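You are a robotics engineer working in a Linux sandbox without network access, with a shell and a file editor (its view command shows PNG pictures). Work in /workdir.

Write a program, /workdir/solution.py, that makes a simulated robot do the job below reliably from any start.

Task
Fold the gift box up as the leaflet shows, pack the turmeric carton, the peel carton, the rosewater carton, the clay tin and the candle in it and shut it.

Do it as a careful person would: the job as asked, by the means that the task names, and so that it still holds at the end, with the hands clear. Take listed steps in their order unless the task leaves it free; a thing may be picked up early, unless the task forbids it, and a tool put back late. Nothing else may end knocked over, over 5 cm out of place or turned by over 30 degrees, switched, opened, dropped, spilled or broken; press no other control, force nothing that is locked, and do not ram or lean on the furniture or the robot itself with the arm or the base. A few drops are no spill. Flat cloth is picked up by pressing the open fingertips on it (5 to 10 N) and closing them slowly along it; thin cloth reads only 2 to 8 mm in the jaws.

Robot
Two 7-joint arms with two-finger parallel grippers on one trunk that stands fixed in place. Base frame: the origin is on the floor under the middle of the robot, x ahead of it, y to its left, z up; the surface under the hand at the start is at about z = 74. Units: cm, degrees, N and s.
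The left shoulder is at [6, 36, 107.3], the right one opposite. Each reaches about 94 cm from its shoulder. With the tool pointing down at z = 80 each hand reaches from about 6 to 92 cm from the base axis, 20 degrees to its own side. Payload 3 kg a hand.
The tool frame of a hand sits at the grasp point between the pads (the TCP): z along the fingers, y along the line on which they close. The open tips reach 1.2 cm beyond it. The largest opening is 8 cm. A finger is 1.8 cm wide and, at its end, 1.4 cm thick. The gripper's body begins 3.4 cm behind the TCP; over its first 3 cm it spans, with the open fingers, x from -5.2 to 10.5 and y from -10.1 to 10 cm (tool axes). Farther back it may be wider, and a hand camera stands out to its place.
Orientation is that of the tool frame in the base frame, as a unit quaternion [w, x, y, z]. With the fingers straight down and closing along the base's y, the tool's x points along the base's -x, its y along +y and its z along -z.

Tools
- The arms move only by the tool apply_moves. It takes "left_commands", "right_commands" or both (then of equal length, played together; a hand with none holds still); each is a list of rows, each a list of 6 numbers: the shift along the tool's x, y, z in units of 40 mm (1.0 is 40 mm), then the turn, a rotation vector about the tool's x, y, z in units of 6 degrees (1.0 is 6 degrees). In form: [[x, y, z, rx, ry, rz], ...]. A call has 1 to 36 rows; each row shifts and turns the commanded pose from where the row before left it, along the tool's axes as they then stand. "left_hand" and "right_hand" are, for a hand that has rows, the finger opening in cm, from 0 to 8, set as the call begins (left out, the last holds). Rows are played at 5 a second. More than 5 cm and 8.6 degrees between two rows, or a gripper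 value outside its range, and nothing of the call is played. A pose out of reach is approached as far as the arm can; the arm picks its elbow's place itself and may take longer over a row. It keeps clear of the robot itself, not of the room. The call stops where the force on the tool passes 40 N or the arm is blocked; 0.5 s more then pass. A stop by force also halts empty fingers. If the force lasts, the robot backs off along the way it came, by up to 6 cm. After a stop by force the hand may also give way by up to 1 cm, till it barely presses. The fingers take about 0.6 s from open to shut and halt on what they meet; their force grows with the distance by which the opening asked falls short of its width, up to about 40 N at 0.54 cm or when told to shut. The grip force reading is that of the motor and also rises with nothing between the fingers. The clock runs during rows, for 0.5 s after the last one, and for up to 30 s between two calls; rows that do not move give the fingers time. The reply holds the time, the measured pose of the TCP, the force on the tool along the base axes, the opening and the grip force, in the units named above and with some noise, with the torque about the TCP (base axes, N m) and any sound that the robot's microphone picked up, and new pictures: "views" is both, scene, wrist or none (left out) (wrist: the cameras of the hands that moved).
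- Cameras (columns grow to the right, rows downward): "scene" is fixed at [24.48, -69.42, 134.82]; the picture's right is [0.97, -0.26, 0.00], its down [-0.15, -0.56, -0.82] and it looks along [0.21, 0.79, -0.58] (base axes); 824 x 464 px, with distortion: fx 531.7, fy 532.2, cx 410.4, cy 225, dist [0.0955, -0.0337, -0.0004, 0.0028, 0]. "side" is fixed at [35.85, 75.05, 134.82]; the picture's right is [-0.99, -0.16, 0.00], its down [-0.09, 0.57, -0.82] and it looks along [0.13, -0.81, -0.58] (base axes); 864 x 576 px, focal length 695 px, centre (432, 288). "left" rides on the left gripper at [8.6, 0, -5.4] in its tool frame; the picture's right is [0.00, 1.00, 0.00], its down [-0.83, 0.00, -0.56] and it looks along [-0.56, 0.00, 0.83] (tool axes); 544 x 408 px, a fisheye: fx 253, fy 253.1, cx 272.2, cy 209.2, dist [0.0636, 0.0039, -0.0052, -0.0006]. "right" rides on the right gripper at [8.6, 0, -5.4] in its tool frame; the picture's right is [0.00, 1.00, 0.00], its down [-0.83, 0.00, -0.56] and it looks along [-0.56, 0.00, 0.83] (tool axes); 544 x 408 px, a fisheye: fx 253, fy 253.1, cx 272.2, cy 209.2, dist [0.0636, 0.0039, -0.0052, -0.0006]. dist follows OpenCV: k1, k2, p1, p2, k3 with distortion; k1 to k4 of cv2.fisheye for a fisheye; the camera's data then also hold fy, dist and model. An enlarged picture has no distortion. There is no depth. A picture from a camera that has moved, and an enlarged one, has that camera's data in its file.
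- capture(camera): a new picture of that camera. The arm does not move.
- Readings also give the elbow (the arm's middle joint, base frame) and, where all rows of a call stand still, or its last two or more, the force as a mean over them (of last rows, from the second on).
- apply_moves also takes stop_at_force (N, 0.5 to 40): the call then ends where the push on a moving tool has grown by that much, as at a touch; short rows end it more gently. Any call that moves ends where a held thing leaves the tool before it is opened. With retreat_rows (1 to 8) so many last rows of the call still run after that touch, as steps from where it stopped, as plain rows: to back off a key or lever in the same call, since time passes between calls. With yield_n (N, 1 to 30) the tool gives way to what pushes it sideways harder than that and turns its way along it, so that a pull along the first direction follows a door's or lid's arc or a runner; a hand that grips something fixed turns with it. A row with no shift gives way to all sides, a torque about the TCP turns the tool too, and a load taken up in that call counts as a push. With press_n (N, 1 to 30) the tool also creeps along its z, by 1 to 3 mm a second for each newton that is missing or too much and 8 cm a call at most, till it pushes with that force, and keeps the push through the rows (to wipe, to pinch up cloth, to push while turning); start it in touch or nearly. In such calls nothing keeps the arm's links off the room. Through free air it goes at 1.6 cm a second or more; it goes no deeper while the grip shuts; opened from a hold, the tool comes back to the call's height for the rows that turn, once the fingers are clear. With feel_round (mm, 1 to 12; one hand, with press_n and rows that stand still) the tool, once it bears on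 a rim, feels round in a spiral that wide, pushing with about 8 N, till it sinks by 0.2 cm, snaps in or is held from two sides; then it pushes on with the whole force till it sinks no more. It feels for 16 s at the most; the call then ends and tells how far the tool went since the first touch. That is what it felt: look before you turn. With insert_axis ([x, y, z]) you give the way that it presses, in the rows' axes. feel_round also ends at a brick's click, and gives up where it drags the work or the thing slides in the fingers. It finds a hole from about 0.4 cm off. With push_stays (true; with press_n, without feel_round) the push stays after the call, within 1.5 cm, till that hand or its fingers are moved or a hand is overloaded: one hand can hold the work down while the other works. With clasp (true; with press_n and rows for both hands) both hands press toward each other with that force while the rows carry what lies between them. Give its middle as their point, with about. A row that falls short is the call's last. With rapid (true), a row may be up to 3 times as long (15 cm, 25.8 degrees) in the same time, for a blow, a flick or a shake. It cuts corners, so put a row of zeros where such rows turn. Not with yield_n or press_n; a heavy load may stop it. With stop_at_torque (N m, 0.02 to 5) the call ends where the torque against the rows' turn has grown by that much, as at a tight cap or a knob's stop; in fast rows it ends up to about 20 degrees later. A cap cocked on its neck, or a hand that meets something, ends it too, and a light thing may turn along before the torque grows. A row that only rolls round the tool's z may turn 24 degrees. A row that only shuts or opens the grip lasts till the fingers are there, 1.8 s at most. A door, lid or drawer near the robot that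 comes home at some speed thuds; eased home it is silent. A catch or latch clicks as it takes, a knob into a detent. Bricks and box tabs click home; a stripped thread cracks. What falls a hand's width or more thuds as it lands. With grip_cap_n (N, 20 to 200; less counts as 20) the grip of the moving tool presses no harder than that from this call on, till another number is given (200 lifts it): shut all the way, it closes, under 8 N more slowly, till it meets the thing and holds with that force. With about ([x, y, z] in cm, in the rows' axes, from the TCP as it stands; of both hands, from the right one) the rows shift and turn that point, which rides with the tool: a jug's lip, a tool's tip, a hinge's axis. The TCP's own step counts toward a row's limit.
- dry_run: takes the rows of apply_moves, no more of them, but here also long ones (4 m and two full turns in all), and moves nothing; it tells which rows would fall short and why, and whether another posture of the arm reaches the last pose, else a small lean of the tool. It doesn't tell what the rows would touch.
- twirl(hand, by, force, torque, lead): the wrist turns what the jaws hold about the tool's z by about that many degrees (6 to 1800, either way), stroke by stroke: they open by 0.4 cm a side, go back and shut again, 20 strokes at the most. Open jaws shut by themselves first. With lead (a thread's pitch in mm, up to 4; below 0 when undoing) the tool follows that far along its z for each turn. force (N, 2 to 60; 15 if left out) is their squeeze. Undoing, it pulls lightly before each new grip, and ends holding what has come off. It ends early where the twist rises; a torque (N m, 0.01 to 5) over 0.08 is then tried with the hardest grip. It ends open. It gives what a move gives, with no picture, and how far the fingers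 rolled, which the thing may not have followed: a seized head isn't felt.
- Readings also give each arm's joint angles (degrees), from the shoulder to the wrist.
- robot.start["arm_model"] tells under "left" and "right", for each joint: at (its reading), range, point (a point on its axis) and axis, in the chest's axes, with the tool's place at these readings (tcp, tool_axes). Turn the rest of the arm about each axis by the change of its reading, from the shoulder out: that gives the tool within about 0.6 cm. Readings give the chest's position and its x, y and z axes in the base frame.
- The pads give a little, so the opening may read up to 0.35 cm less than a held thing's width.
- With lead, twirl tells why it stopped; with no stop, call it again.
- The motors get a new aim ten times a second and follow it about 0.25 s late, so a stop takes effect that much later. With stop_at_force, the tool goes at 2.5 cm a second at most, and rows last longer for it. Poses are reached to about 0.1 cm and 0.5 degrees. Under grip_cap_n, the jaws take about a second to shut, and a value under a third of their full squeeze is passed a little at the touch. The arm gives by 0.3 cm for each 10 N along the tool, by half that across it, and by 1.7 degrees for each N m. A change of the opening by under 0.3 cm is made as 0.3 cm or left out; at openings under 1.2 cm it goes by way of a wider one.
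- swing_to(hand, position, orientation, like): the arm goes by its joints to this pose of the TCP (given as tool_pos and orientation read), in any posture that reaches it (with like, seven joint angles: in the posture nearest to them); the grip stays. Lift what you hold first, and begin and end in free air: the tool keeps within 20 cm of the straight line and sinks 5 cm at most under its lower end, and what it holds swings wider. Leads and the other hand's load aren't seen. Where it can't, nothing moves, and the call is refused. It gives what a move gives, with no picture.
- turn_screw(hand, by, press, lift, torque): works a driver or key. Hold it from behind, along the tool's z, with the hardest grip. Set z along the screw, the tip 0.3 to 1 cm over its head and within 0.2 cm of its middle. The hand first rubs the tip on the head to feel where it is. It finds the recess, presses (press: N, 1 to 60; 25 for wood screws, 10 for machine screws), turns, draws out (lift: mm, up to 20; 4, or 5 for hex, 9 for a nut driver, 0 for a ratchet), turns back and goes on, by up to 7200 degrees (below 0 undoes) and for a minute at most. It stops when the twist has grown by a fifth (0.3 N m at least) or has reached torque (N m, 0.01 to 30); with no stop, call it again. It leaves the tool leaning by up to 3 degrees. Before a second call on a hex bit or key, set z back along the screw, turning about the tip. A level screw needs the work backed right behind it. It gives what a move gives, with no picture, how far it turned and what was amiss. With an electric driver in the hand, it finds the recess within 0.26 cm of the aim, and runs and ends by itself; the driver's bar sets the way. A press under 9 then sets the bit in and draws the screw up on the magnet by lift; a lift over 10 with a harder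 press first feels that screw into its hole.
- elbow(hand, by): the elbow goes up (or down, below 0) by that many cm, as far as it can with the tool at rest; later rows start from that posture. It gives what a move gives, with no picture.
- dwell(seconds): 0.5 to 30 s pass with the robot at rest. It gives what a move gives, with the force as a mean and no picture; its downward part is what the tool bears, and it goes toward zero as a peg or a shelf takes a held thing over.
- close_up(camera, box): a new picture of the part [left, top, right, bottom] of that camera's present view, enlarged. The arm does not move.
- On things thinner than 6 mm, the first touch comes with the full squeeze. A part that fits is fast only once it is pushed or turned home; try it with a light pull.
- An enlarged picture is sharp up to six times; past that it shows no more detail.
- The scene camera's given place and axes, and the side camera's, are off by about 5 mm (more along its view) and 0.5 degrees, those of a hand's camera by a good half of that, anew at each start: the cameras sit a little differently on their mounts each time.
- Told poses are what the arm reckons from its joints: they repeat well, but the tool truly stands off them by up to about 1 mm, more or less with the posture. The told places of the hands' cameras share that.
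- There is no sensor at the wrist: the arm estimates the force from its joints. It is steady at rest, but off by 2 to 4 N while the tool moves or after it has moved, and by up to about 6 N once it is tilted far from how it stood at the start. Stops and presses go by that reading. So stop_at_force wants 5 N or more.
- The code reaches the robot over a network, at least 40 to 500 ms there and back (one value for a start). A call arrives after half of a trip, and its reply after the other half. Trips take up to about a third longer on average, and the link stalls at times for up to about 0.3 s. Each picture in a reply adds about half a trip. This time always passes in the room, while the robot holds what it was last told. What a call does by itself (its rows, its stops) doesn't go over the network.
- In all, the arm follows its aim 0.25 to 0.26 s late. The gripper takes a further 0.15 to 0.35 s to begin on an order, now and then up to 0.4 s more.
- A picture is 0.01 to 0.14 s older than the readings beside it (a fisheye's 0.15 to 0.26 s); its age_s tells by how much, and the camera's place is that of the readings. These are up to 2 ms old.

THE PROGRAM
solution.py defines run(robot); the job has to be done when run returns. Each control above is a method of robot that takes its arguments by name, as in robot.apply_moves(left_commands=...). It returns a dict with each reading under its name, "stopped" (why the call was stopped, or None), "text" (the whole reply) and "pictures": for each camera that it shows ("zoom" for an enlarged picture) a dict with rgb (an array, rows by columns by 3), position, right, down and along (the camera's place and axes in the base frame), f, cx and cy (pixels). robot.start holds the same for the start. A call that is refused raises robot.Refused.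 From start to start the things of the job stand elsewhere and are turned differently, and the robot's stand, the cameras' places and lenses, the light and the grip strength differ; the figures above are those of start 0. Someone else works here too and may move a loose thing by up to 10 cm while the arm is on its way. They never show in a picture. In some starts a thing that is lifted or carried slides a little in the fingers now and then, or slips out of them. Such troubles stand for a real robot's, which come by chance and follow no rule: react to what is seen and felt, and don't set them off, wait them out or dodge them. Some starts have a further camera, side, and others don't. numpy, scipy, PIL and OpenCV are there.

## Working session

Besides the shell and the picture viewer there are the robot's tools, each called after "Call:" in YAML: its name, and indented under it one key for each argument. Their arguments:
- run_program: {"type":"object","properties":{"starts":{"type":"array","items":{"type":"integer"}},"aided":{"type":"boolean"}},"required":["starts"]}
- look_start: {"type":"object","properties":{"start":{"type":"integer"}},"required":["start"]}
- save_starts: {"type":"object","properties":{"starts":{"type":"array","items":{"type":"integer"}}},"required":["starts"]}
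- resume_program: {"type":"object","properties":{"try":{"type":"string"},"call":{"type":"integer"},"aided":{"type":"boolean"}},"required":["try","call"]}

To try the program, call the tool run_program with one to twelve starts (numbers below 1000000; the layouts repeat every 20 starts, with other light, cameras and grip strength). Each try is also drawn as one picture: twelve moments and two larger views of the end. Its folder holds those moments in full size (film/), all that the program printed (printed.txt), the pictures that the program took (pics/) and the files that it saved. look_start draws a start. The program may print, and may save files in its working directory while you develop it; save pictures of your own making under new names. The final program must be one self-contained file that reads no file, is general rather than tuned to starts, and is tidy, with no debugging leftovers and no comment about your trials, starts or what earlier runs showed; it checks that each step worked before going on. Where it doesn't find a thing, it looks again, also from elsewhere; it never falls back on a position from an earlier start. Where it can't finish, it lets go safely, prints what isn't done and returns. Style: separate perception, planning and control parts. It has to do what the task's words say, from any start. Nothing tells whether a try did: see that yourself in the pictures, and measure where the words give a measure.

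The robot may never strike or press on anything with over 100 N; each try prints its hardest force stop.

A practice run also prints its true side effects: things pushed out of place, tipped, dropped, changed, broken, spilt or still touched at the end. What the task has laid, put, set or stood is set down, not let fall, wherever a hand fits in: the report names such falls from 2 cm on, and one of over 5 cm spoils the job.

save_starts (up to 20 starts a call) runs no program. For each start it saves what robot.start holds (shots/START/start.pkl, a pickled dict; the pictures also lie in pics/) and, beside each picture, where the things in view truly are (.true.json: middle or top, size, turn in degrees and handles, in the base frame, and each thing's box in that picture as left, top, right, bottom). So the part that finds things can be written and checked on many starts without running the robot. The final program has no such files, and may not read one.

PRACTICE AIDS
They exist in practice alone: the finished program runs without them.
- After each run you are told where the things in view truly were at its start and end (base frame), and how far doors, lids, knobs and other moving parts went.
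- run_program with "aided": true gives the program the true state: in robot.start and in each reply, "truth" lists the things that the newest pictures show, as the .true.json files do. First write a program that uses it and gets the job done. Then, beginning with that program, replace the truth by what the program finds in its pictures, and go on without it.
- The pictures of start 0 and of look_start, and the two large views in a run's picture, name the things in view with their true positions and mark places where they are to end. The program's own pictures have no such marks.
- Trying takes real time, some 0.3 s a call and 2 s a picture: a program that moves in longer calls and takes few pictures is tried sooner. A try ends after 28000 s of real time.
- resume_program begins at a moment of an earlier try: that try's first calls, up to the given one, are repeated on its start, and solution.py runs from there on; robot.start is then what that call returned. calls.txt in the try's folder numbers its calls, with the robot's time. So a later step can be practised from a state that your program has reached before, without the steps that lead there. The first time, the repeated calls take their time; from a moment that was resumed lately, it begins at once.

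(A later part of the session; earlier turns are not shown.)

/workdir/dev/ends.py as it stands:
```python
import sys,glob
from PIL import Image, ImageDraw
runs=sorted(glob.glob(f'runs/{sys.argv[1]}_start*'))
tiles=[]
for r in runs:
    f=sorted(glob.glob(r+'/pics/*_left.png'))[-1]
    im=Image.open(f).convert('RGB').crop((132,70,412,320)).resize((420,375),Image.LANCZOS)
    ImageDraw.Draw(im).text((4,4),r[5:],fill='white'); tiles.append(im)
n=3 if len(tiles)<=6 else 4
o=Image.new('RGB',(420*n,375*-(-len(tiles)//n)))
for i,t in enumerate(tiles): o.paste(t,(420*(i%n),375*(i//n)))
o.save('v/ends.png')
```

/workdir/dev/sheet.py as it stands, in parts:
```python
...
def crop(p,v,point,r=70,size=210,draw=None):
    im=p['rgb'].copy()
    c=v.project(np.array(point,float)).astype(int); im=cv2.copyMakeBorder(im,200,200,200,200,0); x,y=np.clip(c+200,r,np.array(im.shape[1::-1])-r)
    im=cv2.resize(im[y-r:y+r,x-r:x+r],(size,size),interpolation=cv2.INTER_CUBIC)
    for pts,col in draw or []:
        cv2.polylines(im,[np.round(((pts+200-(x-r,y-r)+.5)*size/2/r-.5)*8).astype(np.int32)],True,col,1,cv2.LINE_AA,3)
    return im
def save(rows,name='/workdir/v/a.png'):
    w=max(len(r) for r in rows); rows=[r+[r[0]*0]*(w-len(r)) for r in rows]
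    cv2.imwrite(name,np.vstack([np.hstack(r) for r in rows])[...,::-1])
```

View /workdir/v/ends.png

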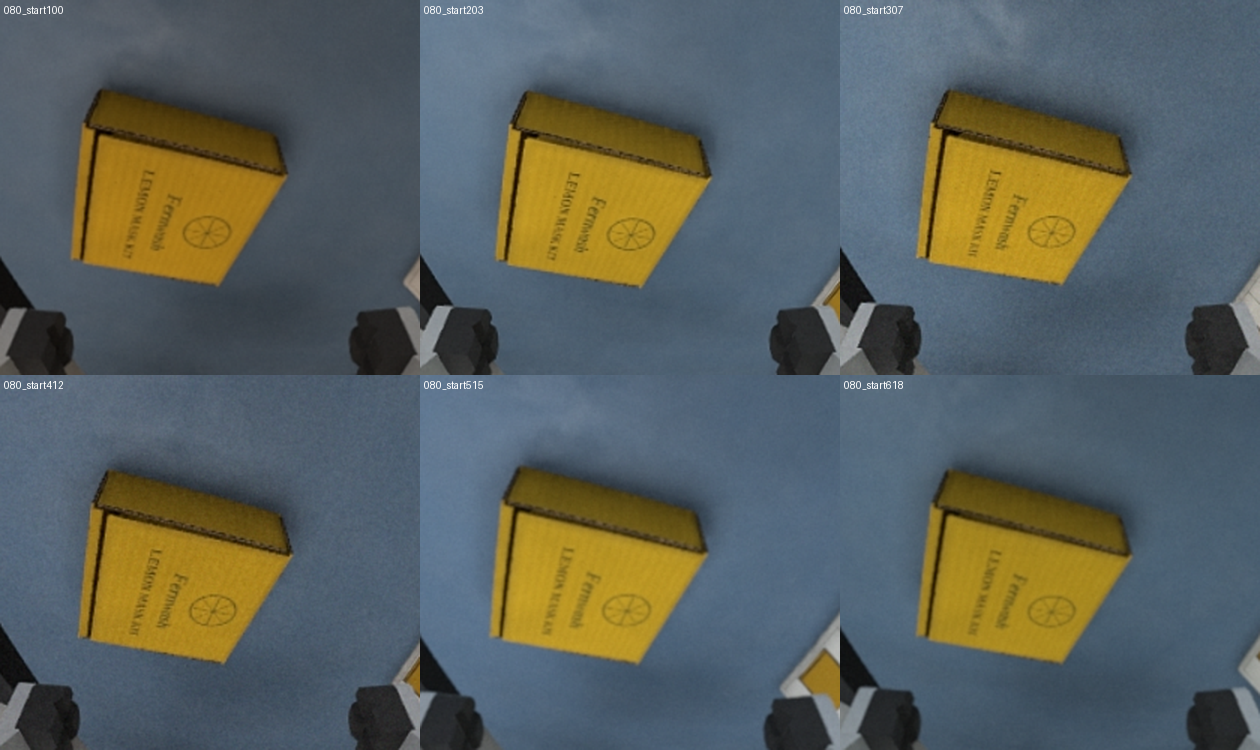

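Call:
run_program:
  starts: [702,809,911,1013,1114,1216,1317,1419]

```text
start 702: the program ran to its end; ended at 1185 s after 451 calls; force stops 0; side effects: none; picture: runs/081_start702/film.png
truly, at the start (base frame, cm): gift box middle [51.6, -3.4, 74.1], turned 102.0 degrees; turmeric carton middle [31.6, 9.7, 74.9], turned 36.0 degrees; gift box inside top [51.4, -3.4, 74.3], turned 102.0 degrees; peel carton middle [32.9, 19.5, 74.9], turned -126.0 degrees; rosewater carton middle [47.5, 27.4, 74.9], turned 63.0 degrees; clay tin middle [40.5, -24.0, 74.8], turned 122.0 degrees; candle middle [52.4, -22.4, 74.8], turned -10.0 degrees; gift box left front ear middle [63.6, -11.6, 74.1], turned to -0.0 degrees (shut 90.0, open 0.0); gift box left side middle [53.8, -13.7, 74.1], turned to -0.0 degrees (shut 90.0, open 0.0); gift box front wall middle [61.2, -1.3, 74.1], turned to -0.0 degrees (shut 90.0, open 0.0); gift box left back ear middle [44.2, -15.7, 74.1], turned to 0.0 degrees (shut 90.0, open 0.0); gift box wall top middle [63.9, -0.8, 74.1], turned to -0.0 degrees (shut 90.0, open 0.0); gift box inner wall middle [66.5, -0.2, 74.1], turned to 0.0 degrees (shut 90.0, open 0.0); gift box right front ear middle [59.2, 9.0, 74.1], turned to -0.0 degrees (shut 90.0, open 0.0); box leaflet middle [82.4, 4.6, 87.3], turned -82.0 degrees; gift box back wall middle [42.0, -5.4, 74.1], turned to -0.0 degrees (shut 90.0, open 0.0)
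truly, at the end (base frame, cm): gift box middle [45.0, 2.0, 74.1], turned -108.0 degrees; turmeric carton middle [43.6, 5.6, 75.2], turned -18.0 degrees; gift box inside top [45.2, 1.9, 74.3], turned -108.0 degrees; peel carton middle [49.2, 3.8, 75.2], turned -18.0 degrees; rosewater carton middle [44.6, -1.1, 75.2], turned 72.0 degrees; clay tin middle [41.1, 0.3, 75.1], turned 58.0 degrees; gift box left lid wing middle [47.7, 9.0, 77.3], turned to 94.5 degrees (shut 90.0, open 0.0); gift box left side middle [47.5, 9.7, 76.6], turned to 90.6 degrees (shut 90.0, open 0.0); gift box left front ear middle [39.9, 9.1, 76.5], turned to 89.6 degrees (shut 90.0, open 0.0); gift box right lid wing middle [43.0, -5.3, 77.3], turned to 94.3 degrees (shut 90.0, open 0.0); gift box right back ear middle [50.1, -5.4, 76.6], turned to 89.4 degrees (shut 90.0, open 0.0); gift box right side middle [42.5, -5.8, 76.6], turned to 89.8 degrees (shut 90.0, open 0.0); gift box wall top middle [38.2, 4.2, 79.0], turned to 87.4 degrees (shut 90.0, open 0.0); gift box lid middle [45.7, 1.7, 79.1], turned to 91.6 degrees (shut 90.0, open 0.0); gift box left back ear middle [53.4, 4.9, 76.5], turned to 89.4 degrees (shut 90.0, open 0.0); gift box lid flap middle [39.0, 3.9, 77.3], turned to 87.9 degrees (shut 90.0, open 0.0)
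truly, parts that move: gift box left front ear turns from 90 (shut) to 0 (open) degrees: -0 at the start, -47.3 to 148.9 on the way, 89.6 at the end; gift box left side turns from 90 (shut) to 0 (open) degrees: -0 at the start, -0 to 151.4 on the way, 90.6 at the end; gift box front wall turns from 90 (shut) to 0 (open) degrees: -0 at the start, -0 to 90.6 on the way, 89.4 at the end; gift box left back ear turns from 90 (shut) to 0 (open) degrees: 0 at the start, -47.3 to 147.7 on the way, 89.4 at the end; gift box wall top turns from 90 (shut) to 0 (open) degrees: -0 at the start, -0 to 97.5 on the way, 87.4 at the end; gift box inner wall turns from 90 (shut) to 0 (open) degrees: 0 at the start, 0 to 108.6 on the way, 91.7 at the end; gift box right front ear turns from 90 (shut) to 0 (open) degrees: -0 at the start, -52.6 to 149.4 on the way, 89.6 at the end; gift box back wall turns from 90 (shut) to 0 (open) degrees: -0 at the start, -0 to 37.8 on the way, 32.9 at the end
The box is folded, packed and shut.

start 809: the program ran to its end; ended at 1108 s after 409 calls; force stops 0; side effects: none; picture: runs/081_start809/film.png
truly, at the start (base frame, cm): gift box middle [44.7, -3.8, 74.1], turned -102.0 degrees; turmeric carton middle [32.3, 29.8, 74.9], turned -131.0 degrees; gift box inside top [44.8, -3.9, 74.3], turned -102.0 degrees; peel carton middle [54.7, 31.2, 74.9], turned 178.0 degrees; rosewater carton middle [64.1, 12.5, 74.9], turned 143.0 degrees; clay tin middle [29.3, -19.2, 74.8], turned -143.0 degrees; candle middle [33.7, -28.7, 74.8], turned -166.0 degrees; gift box left side middle [46.8, 6.5, 74.1], turned to -0.0 degrees (shut 90.0, open 0.0); gift box right lid wing middle [61.7, -17.1, 74.1], turned to 0.0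 degrees (shut 90.0, open 0.0); gift box right back ear middle [52.1, -16.2, 74.1], turned to 0.0 degrees (shut 90.0, open 0.0); gift box left back ear middle [56.4, 4.5, 74.1], turned to 0.0 degrees (shut 90.0, open 0.0); gift box left front ear middle [37.0, 8.5, 74.1], turned to -0.0 degrees (shut 90.0, open 0.0); gift box right side middle [42.5, -14.2, 74.1], turned to -0.0 degrees (shut 90.0, open 0.0); gift box lid middle [63.4, -7.7, 74.1], turned to 0.0 degrees (shut 90.0, open 0.0); gift box back wall middle [54.3, -5.8, 74.1], turned to -0.0 degrees (shut 90.0, open 0.0); gift box left lid wing middle [65.6, 1.5, 74.1], turned to 0.0 degrees (shut 90.0, open 0.0)
truly, at the end (base frame, cm): gift box middle [45.0, 1.9, 74.1], turned -108.0 degrees; turmeric carton middle [43.6, 5.7, 75.2], turned -18.0 degrees; gift box inside top [45.2, 1.8, 74.3], turned -108.0 degrees; peel carton middle [49.2, 3.9, 75.2], turned 162.0 degrees; rosewater carton middle [44.7, -1.1, 75.2], turned 72.0 degrees; clay tin middle [41.0, 0.2, 75.1], turned 146.0 degrees; candle middle [48.2, -2.1, 75.1], turned 129.0 degrees; gift box left lid wing middle [47.7, 9.0, 77.4], turned to 94.4 degrees (shut 90.0, open 0.0); gift box left side middle [47.5, 9.6, 76.6], turned to 90.1 degrees (shut 90.0, open 0.0); gift box left front ear middle [39.9, 9.0, 76.5], turned to 89.6 degrees (shut 90.0, open 0.0); gift box right lid wing middle [43.0, -5.4, 77.4], turned to 94.3 degrees (shut 90.0, open 0.0); gift box right back ear middle [50.1, -5.5, 76.6], turned to 89.4 degrees (shut 90.0, open 0.0); gift box right side middle [42.5, -5.9, 76.6], turned to 89.4 degrees (shut 90.0, open 0.0); gift box wall top middle [38.3, 4.1, 79.0], turned to 86.2 degrees (shut 90.0, open 0.0); gift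 box lid middle [45.7, 1.7, 79.2], turned to 90.8 degrees (shut 90.0, open 0.0); gift box left back ear middle [53.5, 4.9, 76.5], turned to 89.4 degrees (shut 90.0, open 0.0)
truly, parts that move: gift box left side turns from 90 (shut) to 0 (open) degrees: -0 at the start, -0 to 150.3 on the way, 90.1 at the end; gift box right lid wing turns from 90 (shut) to 0 (open) degrees: 0 at the start, 0 to 161.3 on the way, 94.3 at the end; gift box right back ear turns from 90 (shut) to 0 (open) degrees: 0 at the start, -42.6 to 147.7 on the way, 89.4 at the end; gift box left back ear turns from 90 (shut) to 0 (open) degrees: 0 at the start, -43 to 147.3 on the way, 89.4 at the end; gift box left front ear turns from 90 (shut) to 0 (open) degrees: -0 at the start, -43 to 148.5 on the way, 89.6 at the end; gift box right side turns from 90 (shut) to 0 (open) degrees: -0 at the start, -0 to 150.2 on the way, 89.4 at the end; gift box lid turns from 90 (shut) to 0 (open) degrees: 0 at the start, -1.6 to 90.8 on the way, 90.8 at the end; gift box back wall turns from 90 (shut) to 0 (open) degrees: -0 at the start, -0.1 to 30.1 on the way, 24.3 at the end
The box is folded, packed and shut.

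start 911: the program ran to its end; ended at 966 s after 391 calls; force stops 0; side effects: none; picture: runs/081_start911/film.png
truly, at the start (base frame, cm): gift box middle [46.8, 5.5, 74.1], turned -84.0 degrees; turmeric carton middle [50.7, 40.5, 74.9], turned 95.0 degrees; gift box inside top [46.9, 5.5, 74.3], turned -84.0 degrees; peel carton middle [49.1, 24.5, 74.9], turned 35.0 degrees; rosewater carton middle [63.1, 26.4, 74.9], turned 26.0 degrees; clay tin middle [28.8, -12.1, 74.8], turned 10.0 degrees; candle middle [51.6, -18.1, 74.8], turned -148.0 degrees; gift box right front ear middle [37.9, -6.0, 74.1], turned to -0.0 degrees (shut 90.0, open 0.0); gift box right side middle [47.8, -5.0, 74.1], turned to -0.0 degrees (shut 90.0, open 0.0); gift box front wall middle [37.0, 4.5, 74.1], turned to -0.0 degrees (shut 90.0, open 0.0); gift box wall top middle [34.3, 4.3, 74.1], turned to -0.0 degrees (shut 90.0, open 0.0); gift box inner wall middle [31.6, 4.0, 74.1], turned to 0.0 degrees (shut 90.0, open 0.0); gift box right back ear middle [57.6, -4.0, 74.1], turned to 0.0 degrees (shut 90.0, open 0.0); gift box left back ear middle [55.5, 17.0, 74.1], turned to 0.0 degrees (shut 90.0, open 0.0); gift box left side middle [45.7, 16.0, 74.1], turned to -0.0 degrees (shut 90.0, open 0.0); gift box back wall middle [56.6, 6.5, 74.1], turned to -0.0 degrees (shut 90.0, open 0.0)
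truly, at the end (base frame, cm): gift box middle [45.2, 1.8, 74.1], turned -108.0 degrees; turmeric carton middle [43.6, 5.6, 75.2], turned 162.0 degrees; gift box inside top [45.4, 1.7, 74.3], turned -108.0 degrees; peel carton middle [49.3, 3.7, 75.2], turned -18.0 degrees; rosewater carton middle [44.9, -1.1, 75.2], turned -108.0 degrees; clay tin middle [41.3, 0.1, 75.1], turned -63.0 degrees; candle middle [48.6, -2.2, 75.1], turned 151.0 degrees; gift box left lid wing middle [48.0, 8.8, 77.3], turned to 94.0 degrees (shut 90.0, open 0.0); gift box left side middle [47.8, 9.5, 76.6], turned to 89.6 degrees (shut 90.0, open 0.0); gift box left front ear middle [40.1, 9.0, 76.6], turned to 89.6 degrees (shut 90.0, open 0.0); gift box right lid wing middle [43.3, -5.5, 77.3], turned to 96.1 degrees (shut 90.0, open 0.0); gift box right back ear middle [50.3, -5.6, 76.6], turned to 89.4 degrees (shut 90.0, open 0.0); gift box right side middle [42.7, -6.0, 76.6], turned to 89.8 degrees (shut 90.0, open 0.0); gift box wall top middle [38.5, 4.0, 79.0], turned to 86.2 degrees (shut 90.0, open 0.0); gift box lid middle [45.9, 1.5, 79.1], turned to 91.5 degrees (shut 90.0, open 0.0); gift box left back ear middle [53.7, 4.8, 76.6], turned to 89.4 degrees (shut 90.0, open 0.0)
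truly, parts that move: gift box right front ear turns from 90 (shut) to 0 (open) degrees: -0 at the start, -54.1 to 150 on the way, 89.6 at the end; gift box right side turns from 90 (shut) to 0 (open) degrees: -0 at the start, -0 to 153.3 on the way, 89.8 at the end; gift box front wall turns from 90 (shut) to 0 (open) degrees: -0 at the start, -0 to 90.6 on the way, 89.4 at the end; gift box wall top turns from 90 (shut) to 0 (open) degrees: -0 at the start, -0 to 97.7 on the way, 86.2 at the end; gift box inner wall turns from 90 (shut) to 0 (open) degrees: 0 at the start, 0 to 109.5 on the way, 92.9 at the end; gift box right back ear turns from 90 (shut) to 0 (open) degrees: 0 at the start, -54 to 147.4 on the way, 89.4 at the end; gift box left back ear turns from 90 (shut) to 0 (open) degrees: 0 at the start, -50.1 to 147.2 on the way, 89.4 at the end; gift box left side turns from 90 (shut) to 0 (open) degrees: -0 at the start, -0 to 152.2 on the way, 89.6 at the end
The box is folded, packed and shut.

start 1013: the program ran to its end; ended at 958 s after 395 calls; force stops 1, the hardest at 40 N; side effects: none; picture: runs/081_start1013/film.png
truly, at the start (base frame, cm): gift box middle [40.2, -2.3, 74.1], turned -78.0 degrees; turmeric carton middle [36.4, 18.2, 74.9], turned 41.0 degrees; gift box inside top [40.3, -2.3, 74.3], turned -78.0 degrees; peel carton middle [70.5, 25.2, 74.9], turned 136.0 degrees; rosewater carton middle [48.9, 24.0, 74.9], turned -5.0 degrees; clay tin middle [46.0, -22.2, 74.8], turned 2.0 degrees; candle middle [59.6, -26.4, 74.8], turned -73.0 degrees; gift box right back ear middle [51.9, -10.5, 74.1], turned to 0.0 degrees (shut 90.0, open 0.0); gift box right lid wing middle [61.2, -7.5, 74.1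], turned to 0.0 degrees (shut 90.0, open 0.0); gift box right side middle [42.4, -12.6, 74.1], turned to -0.0 degrees (shut 90.0, open 0.0); gift box left lid wing middle [57.1, 11.1, 74.1], turned to 0.0 degrees (shut 90.0, open 0.0); dish lid middle [52.5, 53.5, 75.4], turned -90.0 degrees; gift box lid middle [58.8, 1.8, 74.1], turned to 0.0 degrees (shut 90.0, open 0.0); loofah pad middle [42.5, 50.5, 74.5], turned -90.0 degrees; gift box back wall middle [49.8, -0.2, 74.1], turned to -0.0 degrees (shut 90.0, open 0.0); box leaflet middle [85.6, -3.9, 87.3], turned -88.0 degrees
truly, at the end (base frame, cm): gift box middle [45.0, 2.1, 74.1], turned -108.0 degrees; turmeric carton middle [43.3, 5.9, 75.2], turned 162.0 degrees; gift box inside top [45.2, 2.1, 74.3], turned -108.0 degrees; peel carton middle [49.2, 4.0, 75.2], turned 162.0 degrees; rosewater carton middle [44.6, -1.0, 75.2], turned -108.0 degrees; clay tin middle [41.0, 0.4, 75.1], turned -67.0 degrees; candle middle [48.2, -2.0, 75.1], turned -141.0 degrees; gift box left lid wing middle [47.6, 9.2, 77.4], turned to 95.4 degrees (shut 90.0, open 0.0); gift box left side middle [47.5, 9.9, 76.6], turned to 89.0 degrees (shut 90.0, open 0.0); gift box left front ear middle [39.9, 9.3, 76.6], turned to 89.6 degrees (shut 90.0, open 0.0); gift box right lid wing middle [43.0, -5.2, 77.4], turned to 93.5 degrees (shut 90.0, open 0.0); gift box right back ear middle [50.1, -5.3, 76.6], turned to 89.4 degrees (shut 90.0, open 0.0); gift box right side middle [42.5, -5.7, 76.6], turned to 89.0 degrees (shut 90.0, open 0.0); gift box wall top middle [38.3, 4.3, 79.0], turned to 83.9 degrees (shut 90.0, open 0.0); gift box lid middle [45.7, 1.9, 79.2], turned to 90.3 degrees (shut 90.0, open 0.0); gift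 box left back ear middle [53.5, 5.2, 76.6], turned to 89.4 degrees (shut 90.0, open 0.0)
truly, parts that move: gift box right back ear turns from 90 (shut) to 0 (open) degrees: 0 at the start, -42.9 to 148.3 on the way, 89.4 at the end; gift box right lid wing turns from 90 (shut) to 0 (open) degrees: 0 at the start, 0 to 159.9 on the way, 93.5 at the end; gift box right side turns from 90 (shut) to 0 (open) degrees: -0 at the start, -0 to 150.3 on the way, 89 at the end; gift box left lid wing turns from 90 (shut) to 0 (open) degrees: 0 at the start, 0 to 163.2 on the way, 95.4 at the end; gift box lid turns from 90 (shut) to 0 (open) degrees: 0 at the start, -0.8 to 90.3 on the way, 90.3 at the end; gift box back wall turns from 90 (shut) to 0 (open) degrees: -0 at the start, -0.3 to 38.1 on the way, 33.5 at the end; gift box left back ear turns from 90 (shut) to 0 (open) degrees: 0 at the start, -40.8 to 146.8 on the way, 89.4 at the end; gift box right front ear turns from 90 (shut) to 0 (open) degrees: -0 at the start, -43 to 150 on the way, 89.6 at the end
The box is folded, packed and shut.

start 1114: the program ran to its end; ended at 1021 s after 383 calls; force stops 0; side effects: none; picture: runs/081_start1114/film.png
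truly, at the start (base frame, cm): gift box middle [39.2, -3.4, 74.1], turned -104.0 degrees; turmeric carton middle [64.6, 14.8, 74.9], turned -68.0 degrees; gift box inside top [39.4, -3.5, 74.3], turned -104.0 degrees; peel carton middle [44.2, 17.5, 74.9], turned -133.0 degrees; rosewater carton middle [40.0, 26.2, 74.9], turned -131.0 degrees; clay tin middle [29.9, -23.5, 74.8], turned -136.0 degrees; candle middle [44.6, -27.7, 74.8], turned -119.0 degrees; gift box right lid wing middle [55.7, -17.4, 74.1], turned to 0.0 degrees (shut 90.0, open 0.0); gift box right back ear middle [46.1, -16.0, 74.1], turned to 0.0 degrees (shut 90.0, open 0.0); gift box lid middle [57.8, -8.1, 74.1], turned to 0.0 degrees (shut 90.0, open 0.0); gift box back wall middle [48.7, -5.8, 74.1], turned to -0.0 degrees (shut 90.0, open 0.0); gift box right side middle [36.6, -13.7, 74.1], turned to -0.0 degrees (shut 90.0, open 0.0); gift box lid flap middle [66.3, -10.2, 74.1], turned to 0.0 degrees (shut 90.0, open 0.0); box leaflet middle [86.0, 3.4, 87.3], turned -92.0 degrees; gift box left lid wing middle [60.4, 1.1, 74.1], turned to 0.0 degrees (shut 90.0, open 0.0); gift box left back ear middle [51.3, 4.4, 74.1], turned to 0.0 degrees (shut 90.0, open 0.0)
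truly, at the end (base frame, cm): gift box middle [45.3, 2.1, 74.1], turned -108.0 degrees; turmeric carton middle [43.7, 5.7, 75.2], turned -18.0 degrees; gift box inside top [45.4, 2.0, 74.3], turned -108.0 degrees; peel carton middle [49.3, 3.9, 75.2], turned -18.0 degrees; rosewater carton middle [44.8, -1.0, 75.2], turned -108.0 degrees; clay tin middle [41.3, 0.3, 75.1], turned 162.0 degrees; candle middle [48.5, -2.1, 75.1], turned 176.0 degrees; gift box left lid wing middle [48.0, 9.1, 77.3], turned to 94.1 degrees (shut 90.0, open 0.0); gift box left side middle [47.8, 9.8, 76.6], turned to 90.5 degrees (shut 90.0, open 0.0); gift box left front ear middle [40.2, 9.2, 76.5], turned to 89.6 degrees (shut 90.0, open 0.0); gift box right lid wing middle [43.3, -5.3, 77.3], turned to 93.7 degrees (shut 90.0, open 0.0); gift box right back ear middle [50.3, -5.3, 76.6], turned to 89.4 degrees (shut 90.0, open 0.0); gift box right side middle [42.7, -5.7, 76.6], turned to 89.7 degrees (shut 90.0, open 0.0); gift box wall top middle [38.5, 4.3, 79.0], turned to 87.2 degrees (shut 90.0, open 0.0); gift box lid middle [46.0, 1.8, 79.1], turned to 91.4 degrees (shut 90.0, open 0.0); gift box left back ear middle [53.7, 5.0, 76.5], turned to 89.4 degrees (shut 90.0, open 0.0)
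truly, parts that move: gift box right lid wing turns from 90 (shut) to 0 (open) degrees: 0 at the start, 0 to 160.3 on the way, 93.7 at the end; gift box right back ear turns from 90 (shut) to 0 (open) degrees: 0 at the start, -47.5 to 147.9 on the way, 89.4 at the end; gift box lid turns from 90 (shut) to 0 (open) degrees: 0 at the start, -0.9 to 91.4 on the way, 91.4 at the end; gift box back wall turns from 90 (shut) to 0 (open) degrees: -0 at the start, -0.4 to 37.8 on the way, 33.3 at the end; gift box right side turns from 90 (shut) to 0 (open) degrees: -0 at the start, -0 to 151.5 on the way, 89.7 at the end; gift box lid flap turns from 90 (shut) to 0 (open) degrees: 0 at the start, 0 to 105 on the way, 88 at the end; gift box left lid wing turns from 90 (shut) to 0 (open) degrees: 0 at the start, 0 to 160.5 on the way, 94.1 at the end; gift box left back ear turns from 90 (shut) to 0 (open) degrees: 0 at the start, -47.2 to 148.4 on the way, 89.4 at the end
The box is folded, packed and shut.

start 1216: the program ran to its end; ended at 974 s after 404 calls; force stops 0; side effects: none; picture: runs/081_start1216/film.png
truly, at the start (base frame, cm): gift box middle [41.1, 9.4, 74.1], turned -102.0 degrees; turmeric carton middle [49.4, 37.4, 74.9], turned 19.0 degrees; gift box inside top [41.2, 9.4, 74.3], turned -102.0 degrees; peel carton middle [65.0, 25.5, 74.9], turned 26.0 degrees; rosewater carton middle [33.4, 36.3, 74.9], turned 172.0 degrees; clay tin middle [42.1, -9.8, 74.8], turned -178.0 degrees; candle middle [63.1, -18.9, 74.8], turned -71.0 degrees; gift box right back ear middle [48.5, -2.9, 74.1], turned to 0.0 degrees (shut 90.0, open 0.0); gift box right side middle [39.0, -1.0, 74.1], turned to -0.0 degrees (shut 90.0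, open 0.0); gift box right lid wing middle [58.2, -3.8, 74.1], turned to 0.0 degrees (shut 90.0, open 0.0); gift box back wall middle [50.7, 7.4, 74.1], turned to -0.0 degrees (shut 90.0, open 0.0); gift box lid middle [59.8, 5.6, 74.1], turned to 0.0 degrees (shut 90.0, open 0.0); gift box left side middle [43.2, 19.8, 74.1], turned to -0.0 degrees (shut 90.0, open 0.0); gift box left back ear middle [52.8, 17.8, 74.1], turned to 0.0 degrees (shut 90.0, open 0.0); gift box right front ear middle [29.2, 1.1, 74.1], turned to -0.0 degrees (shut 90.0, open 0.0); gift box lid flap middle [68.5, 3.8, 74.1], turned to 0.0 degrees (shut 90.0, open 0.0)
truly, at the end (base frame, cm): gift box middle [45.4, 2.1, 74.1], turned -108.0 degrees; turmeric carton middle [43.7, 5.8, 75.2], turned -18.0 degrees; gift box inside top [45.5, 2.0, 74.3], turned -108.0 degrees; peel carton middle [49.6, 3.8, 75.2], turned -18.0 degrees; rosewater carton middle [45.1, -1.0, 75.2], turned 72.0 degrees; clay tin middle [41.5, 0.3, 75.1], turned 108.0 degrees; gift box left lid wing middle [48.1, 9.2, 77.3], turned to 93.1 degrees (shut 90.0, open 0.0); gift box left side middle [47.9, 9.8, 76.6], turned to 89.0 degrees (shut 90.0, open 0.0); gift box left front ear middle [40.3, 9.3, 76.6], turned to 89.6 degrees (shut 90.0, open 0.0); gift box right lid wing middle [43.4, -5.2, 77.4], turned to 94.9 degrees (shut 90.0, open 0.0); gift box right back ear middle [50.4, -5.3, 76.6], turned to 89.4 degrees (shut 90.0, open 0.0); gift box right side middle [42.8, -5.7, 76.6], turned to 89.5 degrees (shut 90.0, open 0.0); gift box wall top middle [38.6, 4.3, 79.0], turned to 82.8 degrees (shut 90.0, open 0.0); gift box lid middle [46.1, 1.8, 79.2], turned to 91.0 degrees (shut 90.0, open 0.0);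 gift box left back ear middle [53.8, 5.1, 76.6], turned to 89.4 degrees (shut 90.0, open 0.0); gift box lid flap middle [39.4, 4.0, 77.4], turned to 88.3 degrees (shut 90.0, open 0.0)
truly, parts that move: gift box right back ear turns from 90 (shut) to 0 (open) degrees: 0 at the start, -41.2 to 147.2 on the way, 89.4 at the end; gift box right side turns from 90 (shut) to 0 (open) degrees: -0 at the start, -0 to 149.8 on the way, 89.5 at the end; gift box right lid wing turns from 90 (shut) to 0 (open) degrees: 0 at the start, 0 to 162.4 on the way, 94.9 at the end; gift box back wall turns from 90 (shut) to 0 (open) degrees: -0 at the start, -0.1 to 36.2 on the way, 30.9 at the end; gift box lid turns from 90 (shut) to 0 (open) degrees: 0 at the start, -0.1 to 91 on the way, 91 at the end; gift box left side turns from 90 (shut) to 0 (open) degrees: -0 at the start, -0 to 149.2 on the way, 89 at the end; gift box left back ear turns from 90 (shut) to 0 (open) degrees: 0 at the start, -38.6 to 147.1 on the way, 89.4 at the end; gift box right front ear turns from 90 (shut) to 0 (open) degrees: -0 at the start, -41.3 to 147 on the way, 89.6 at the end
The box is folded, packed and shut.

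start 1317: the program ran to its end; ended at 998 s after 392 calls; force stops 1, the hardest at 44 N; side effects: none; picture: runs/081_start1317/film.png
truly, at the start (base frame, cm): gift box middle [43.4, 4.7, 74.1], turned -124.0 degrees; turmeric carton middle [26.0, 17.1, 74.9], turned -137.0 degrees; gift box inside top [43.5, 4.6, 74.3], turned -124.0 degrees; peel carton middle [32.1, 30.0, 74.9], turned 98.0 degrees; rosewater carton middle [58.2, 23.2, 74.9], turned 151.0 degrees; clay tin middle [44.2, -16.4, 74.8], turned 165.0 degrees; candle middle [59.4, -25.9, 74.8], turned 177.0 degrees; gift box right lid wing middle [54.0, -14.1, 74.1], turned to 0.0 degrees (shut 90.0, open 0.0); gift box lid middle [59.1, -6.1, 74.1], turned to 0.0 degrees (shut 90.0, open 0.0); gift box lid flap middle [66.4, -11.1, 74.1], turned to 0.0 degrees (shut 90.0, open 0.0); gift box back wall middle [51.5, -0.9, 74.1], turned to -0.0 degrees (shut 90.0, open 0.0); gift box right back ear middle [45.5, -9.5, 74.1], turned to 0.0 degrees (shut 90.0, open 0.0); gift box left lid wing middle [64.8, 1.5, 74.1], turned to 0.0 degrees (shut 90.0, open 0.0); gift box left back ear middle [57.4, 7.9, 74.1], turned to 0.0 degrees (shut 90.0, open 0.0); gift box right side middle [37.4, -4.0, 74.1], turned to -0.0 degrees (shut 90.0, open 0.0); box leaflet middle [86.9, 0.0, 87.3], turned -90.0 degrees
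truly, at the end (base frame, cm): gift box middle [45.1, 2.2, 74.1], turned -108.0 degrees; turmeric carton middle [43.5, 5.8, 75.2], turned -17.0 degrees; gift box inside top [45.2, 2.1, 74.3], turned -108.0 degrees; peel carton middle [49.1, 4.0, 75.2], turned 163.0 degrees; rosewater carton middle [44.7, -0.9, 75.2], turned 72.0 degrees; clay tin middle [41.1, 0.3, 75.1], turned 96.0 degrees; gift box left lid wing middle [47.7, 9.3, 77.4], turned to 95.1 degrees (shut 90.0, open 0.0); gift box left side middle [47.5, 10.0, 76.6], turned to 89.0 degrees (shut 90.0, open 0.0); gift box left front ear middle [39.9, 9.4, 76.6], turned to 89.6 degrees (shut 90.0, open 0.0); gift box right lid wing middle [43.1, -5.1, 77.4], turned to 94.0 degrees (shut 90.0, open 0.0); gift box right back ear middle [50.2, -5.2, 76.6], turned to 89.4 degrees (shut 90.0, open 0.0); gift box right side middle [42.6, -5.6, 76.6], turned to 89.0 degrees (shut 90.0, open 0.0); gift box wall top middle [38.3, 4.3, 79.0], turned to 80.2 degrees (shut 90.0, open 0.0); gift box lid middle [45.8, 2.0, 79.2], turned to 90.8 degrees (shut 90.0, open 0.0); gift box left back ear middle [53.5, 5.3, 76.6], turned to 89.4 degrees (shut 90.0, open 0.0); gift box lid flap middle [39.1, 4.1, 77.5], turned to 88.5 degrees (shut 90.0, open 0.0)
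truly, parts that move: gift box right lid wing turns from 90 (shut) to 0 (open) degrees: 0 at the start, 0 to 161 on the way, 94 at the end; gift box lid turns from 90 (shut) to 0 (open) degrees: 0 at the start, -0.7 to 90.8 on the way, 90.8 at the end; gift box lid flap turns from 90 (shut) to 0 (open) degrees: 0 at the start, 0 to 104.5 on the way, 88.5 at the end; gift box back wall turns from 90 (shut) to 0 (open) degrees: -0 at the start, -0.3 to 38.5 on the way, 33.8 at the end; gift box right back ear turns from 90 (shut) to 0 (open) degrees: 0 at the start, -44.7 to 148.1 on the way, 89.4 at the end; gift box left lid wing turns from 90 (shut) to 0 (open) degrees: 0 at the start, 0 to 162.7 on the way, 95.1 at the end; gift box left back ear turns from 90 (shut) to 0 (open) degrees: 0 at the start, -47.1 to 146.4 on the way, 89.4 at the end; gift box right side turns from 90 (shut) to 0 (open) degrees: -0 at the start, -0 to 150.7 on the way, 89 at the end
The box is folded, packed and shut.

start 1419: the program ran to its end; ended at 977 s after 396 calls; force stops 0; side effects: none; picture: runs/081_start1419/film.png
truly, at the start (base frame, cm): gift box middle [38.5, -4.2, 74.1], turned -73.0 degrees; turmeric carton middle [57.7, 22.1, 74.9], turned -98.0 degrees; gift box inside top [38.7, -4.2, 74.3], turned -73.0 degrees; peel carton middle [41.5, 16.8, 74.9], turned -24.0 degrees; rosewater carton middle [28.4, 13.1, 74.9], turned 50.0 degrees; clay tin middle [44.5, -23.9, 74.8], turned -59.0 degrees; candle middle [68.1, -19.4, 74.8], turned 71.0 degrees; gift box right back ear middle [51.0, -11.4, 74.1], turned to 0.0 degrees (shut 90.0, open 0.0); gift box right side middle [41.6, -14.3, 74.1], turned to -0.0 degrees (shut 90.0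, open 0.0); gift box right lid wing middle [59.9, -7.5, 74.1], turned to 0.0 degrees (shut 90.0, open 0.0); gift box right front ear middle [32.1, -17.3, 74.1], turned to -0.0 degrees (shut 90.0, open 0.0); gift box back wall middle [47.9, -1.3, 74.1], turned to -0.0 degrees (shut 90.0, open 0.0); loofah pad middle [42.5, 40.5, 74.5], turned -90.0 degrees; gift box left lid wing middle [54.2, 10.6, 74.1], turned to 0.0 degrees (shut 90.0, open 0.0); box leaflet middle [84.2, -11.5, 87.3], turned -94.0 degrees; gift box left back ear middle [44.7, 8.7, 74.1], turned to 0.0 degrees (shut 90.0, open 0.0)
truly, at the end (base frame, cm): gift box middle [45.1, 2.0, 74.1], turned -108.0 degrees; turmeric carton middle [43.6, 5.7, 75.2], turned -18.0 degrees; gift box inside top [45.2, 1.9, 74.3], turned -108.0 degrees; peel carton middle [49.2, 3.9, 75.2], turned -18.0 degrees; rosewater carton middle [44.6, -1.2, 75.2], turned 72.0 degrees; clay tin middle [41.0, 0.3, 75.1], turned -129.0 degrees; candle middle [48.3, -2.1, 75.1], turned 10.0 degrees; gift box left lid wing middle [47.8, 9.1, 77.4], turned to 92.7 degrees (shut 90.0, open 0.0); gift box left side middle [47.6, 9.7, 76.6], turned to 89.1 degrees (shut 90.0, open 0.0); gift box left front ear middle [39.9, 9.1, 76.6], turned to 89.6 degrees (shut 90.0, open 0.0); loofah pad middle [42.5, 40.5, 74.5], turned -90.0 degrees; gift box right lid wing middle [43.1, -5.4, 77.4], turned to 93.2 degrees (shut 90.0, open 0.0); dish lid middle [52.5, 43.5, 75.4], turned -90.0 degrees; gift box right back ear middle [50.1, -5.5, 76.6], turned to 89.4 degrees (shut 90.0, open 0.0); gift box right side middle [42.5, -5.8, 76.6], turned to 89.0 degrees (shut 90.0, open 0.0); gift box wall top middle [38.3, 4.1, 79.0], turned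 to 84.8 degrees (shut 90.0, open 0.0)
truly, parts that move: gift box right back ear turns from 90 (shut) to 0 (open) degrees: 0 at the start, -45.8 to 147.5 on the way, 89.4 at the end; gift box right side turns from 90 (shut) to 0 (open) degrees: -0 at the start, -0 to 151 on the way, 89 at the end; gift box right lid wing turns from 90 (shut) to 0 (open) degrees: 0 at the start, 0 to 159.6 on the way, 93.2 at the end; gift box right front ear turns from 90 (shut) to 0 (open) degrees: -0 at the start, -45.9 to 148.9 on the way, 89.6 at the end; gift box back wall turns from 90 (shut) to 0 (open) degrees: -0 at the start, -0.6 to 38.3 on the way, 33.4 at the end; gift box left lid wing turns from 90 (shut) to 0 (open) degrees: 0 at the start, 0 to 158.7 on the way, 92.7 at the end; gift box left back ear turns from 90 (shut) to 0 (open) degrees: 0 at the start, -44.8 to 148.9 on the way, 89.4 at the end; gift box left side turns from 90 (shut) to 0 (open) degrees: 0 at the start, 0 to 150.8 on the way, 89.1 at the end
The box is folded, packed and shut.
```

```bash
cd /workdir && python3 dev/ends.py 081 && cat > dev/packed.py <<'E'
import sys,glob
from PIL import Image, ImageDraw
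runs=[r for p in sys.argv[1:] for r in sorted(glob.glob(f'runs/{p}_start*'))]
tiles=[]
for r in runs:
    f=sorted(glob.glob(r+'/pics/*_right.png'))[-2]
    im=Image.open(f).convert('RGB').crop((170,90,400,300)).resize((320,292),Image.LANCZOS)
    ImageDraw.Draw(im).text((4,4),r[5:]+' '+f.split('/')[-1],fill='white'); tiles.append(im)
n=5
o=Image.new('RGB',(320*n,292*-(-len(tiles)//n)))
for i,t in enumerate(tiles): o.paste(t,(320*(i%n),292*(i//n)))
o.save('v/packed.png')
E
python3 dev/packed.py 080 081
```

```text
(no output)
```

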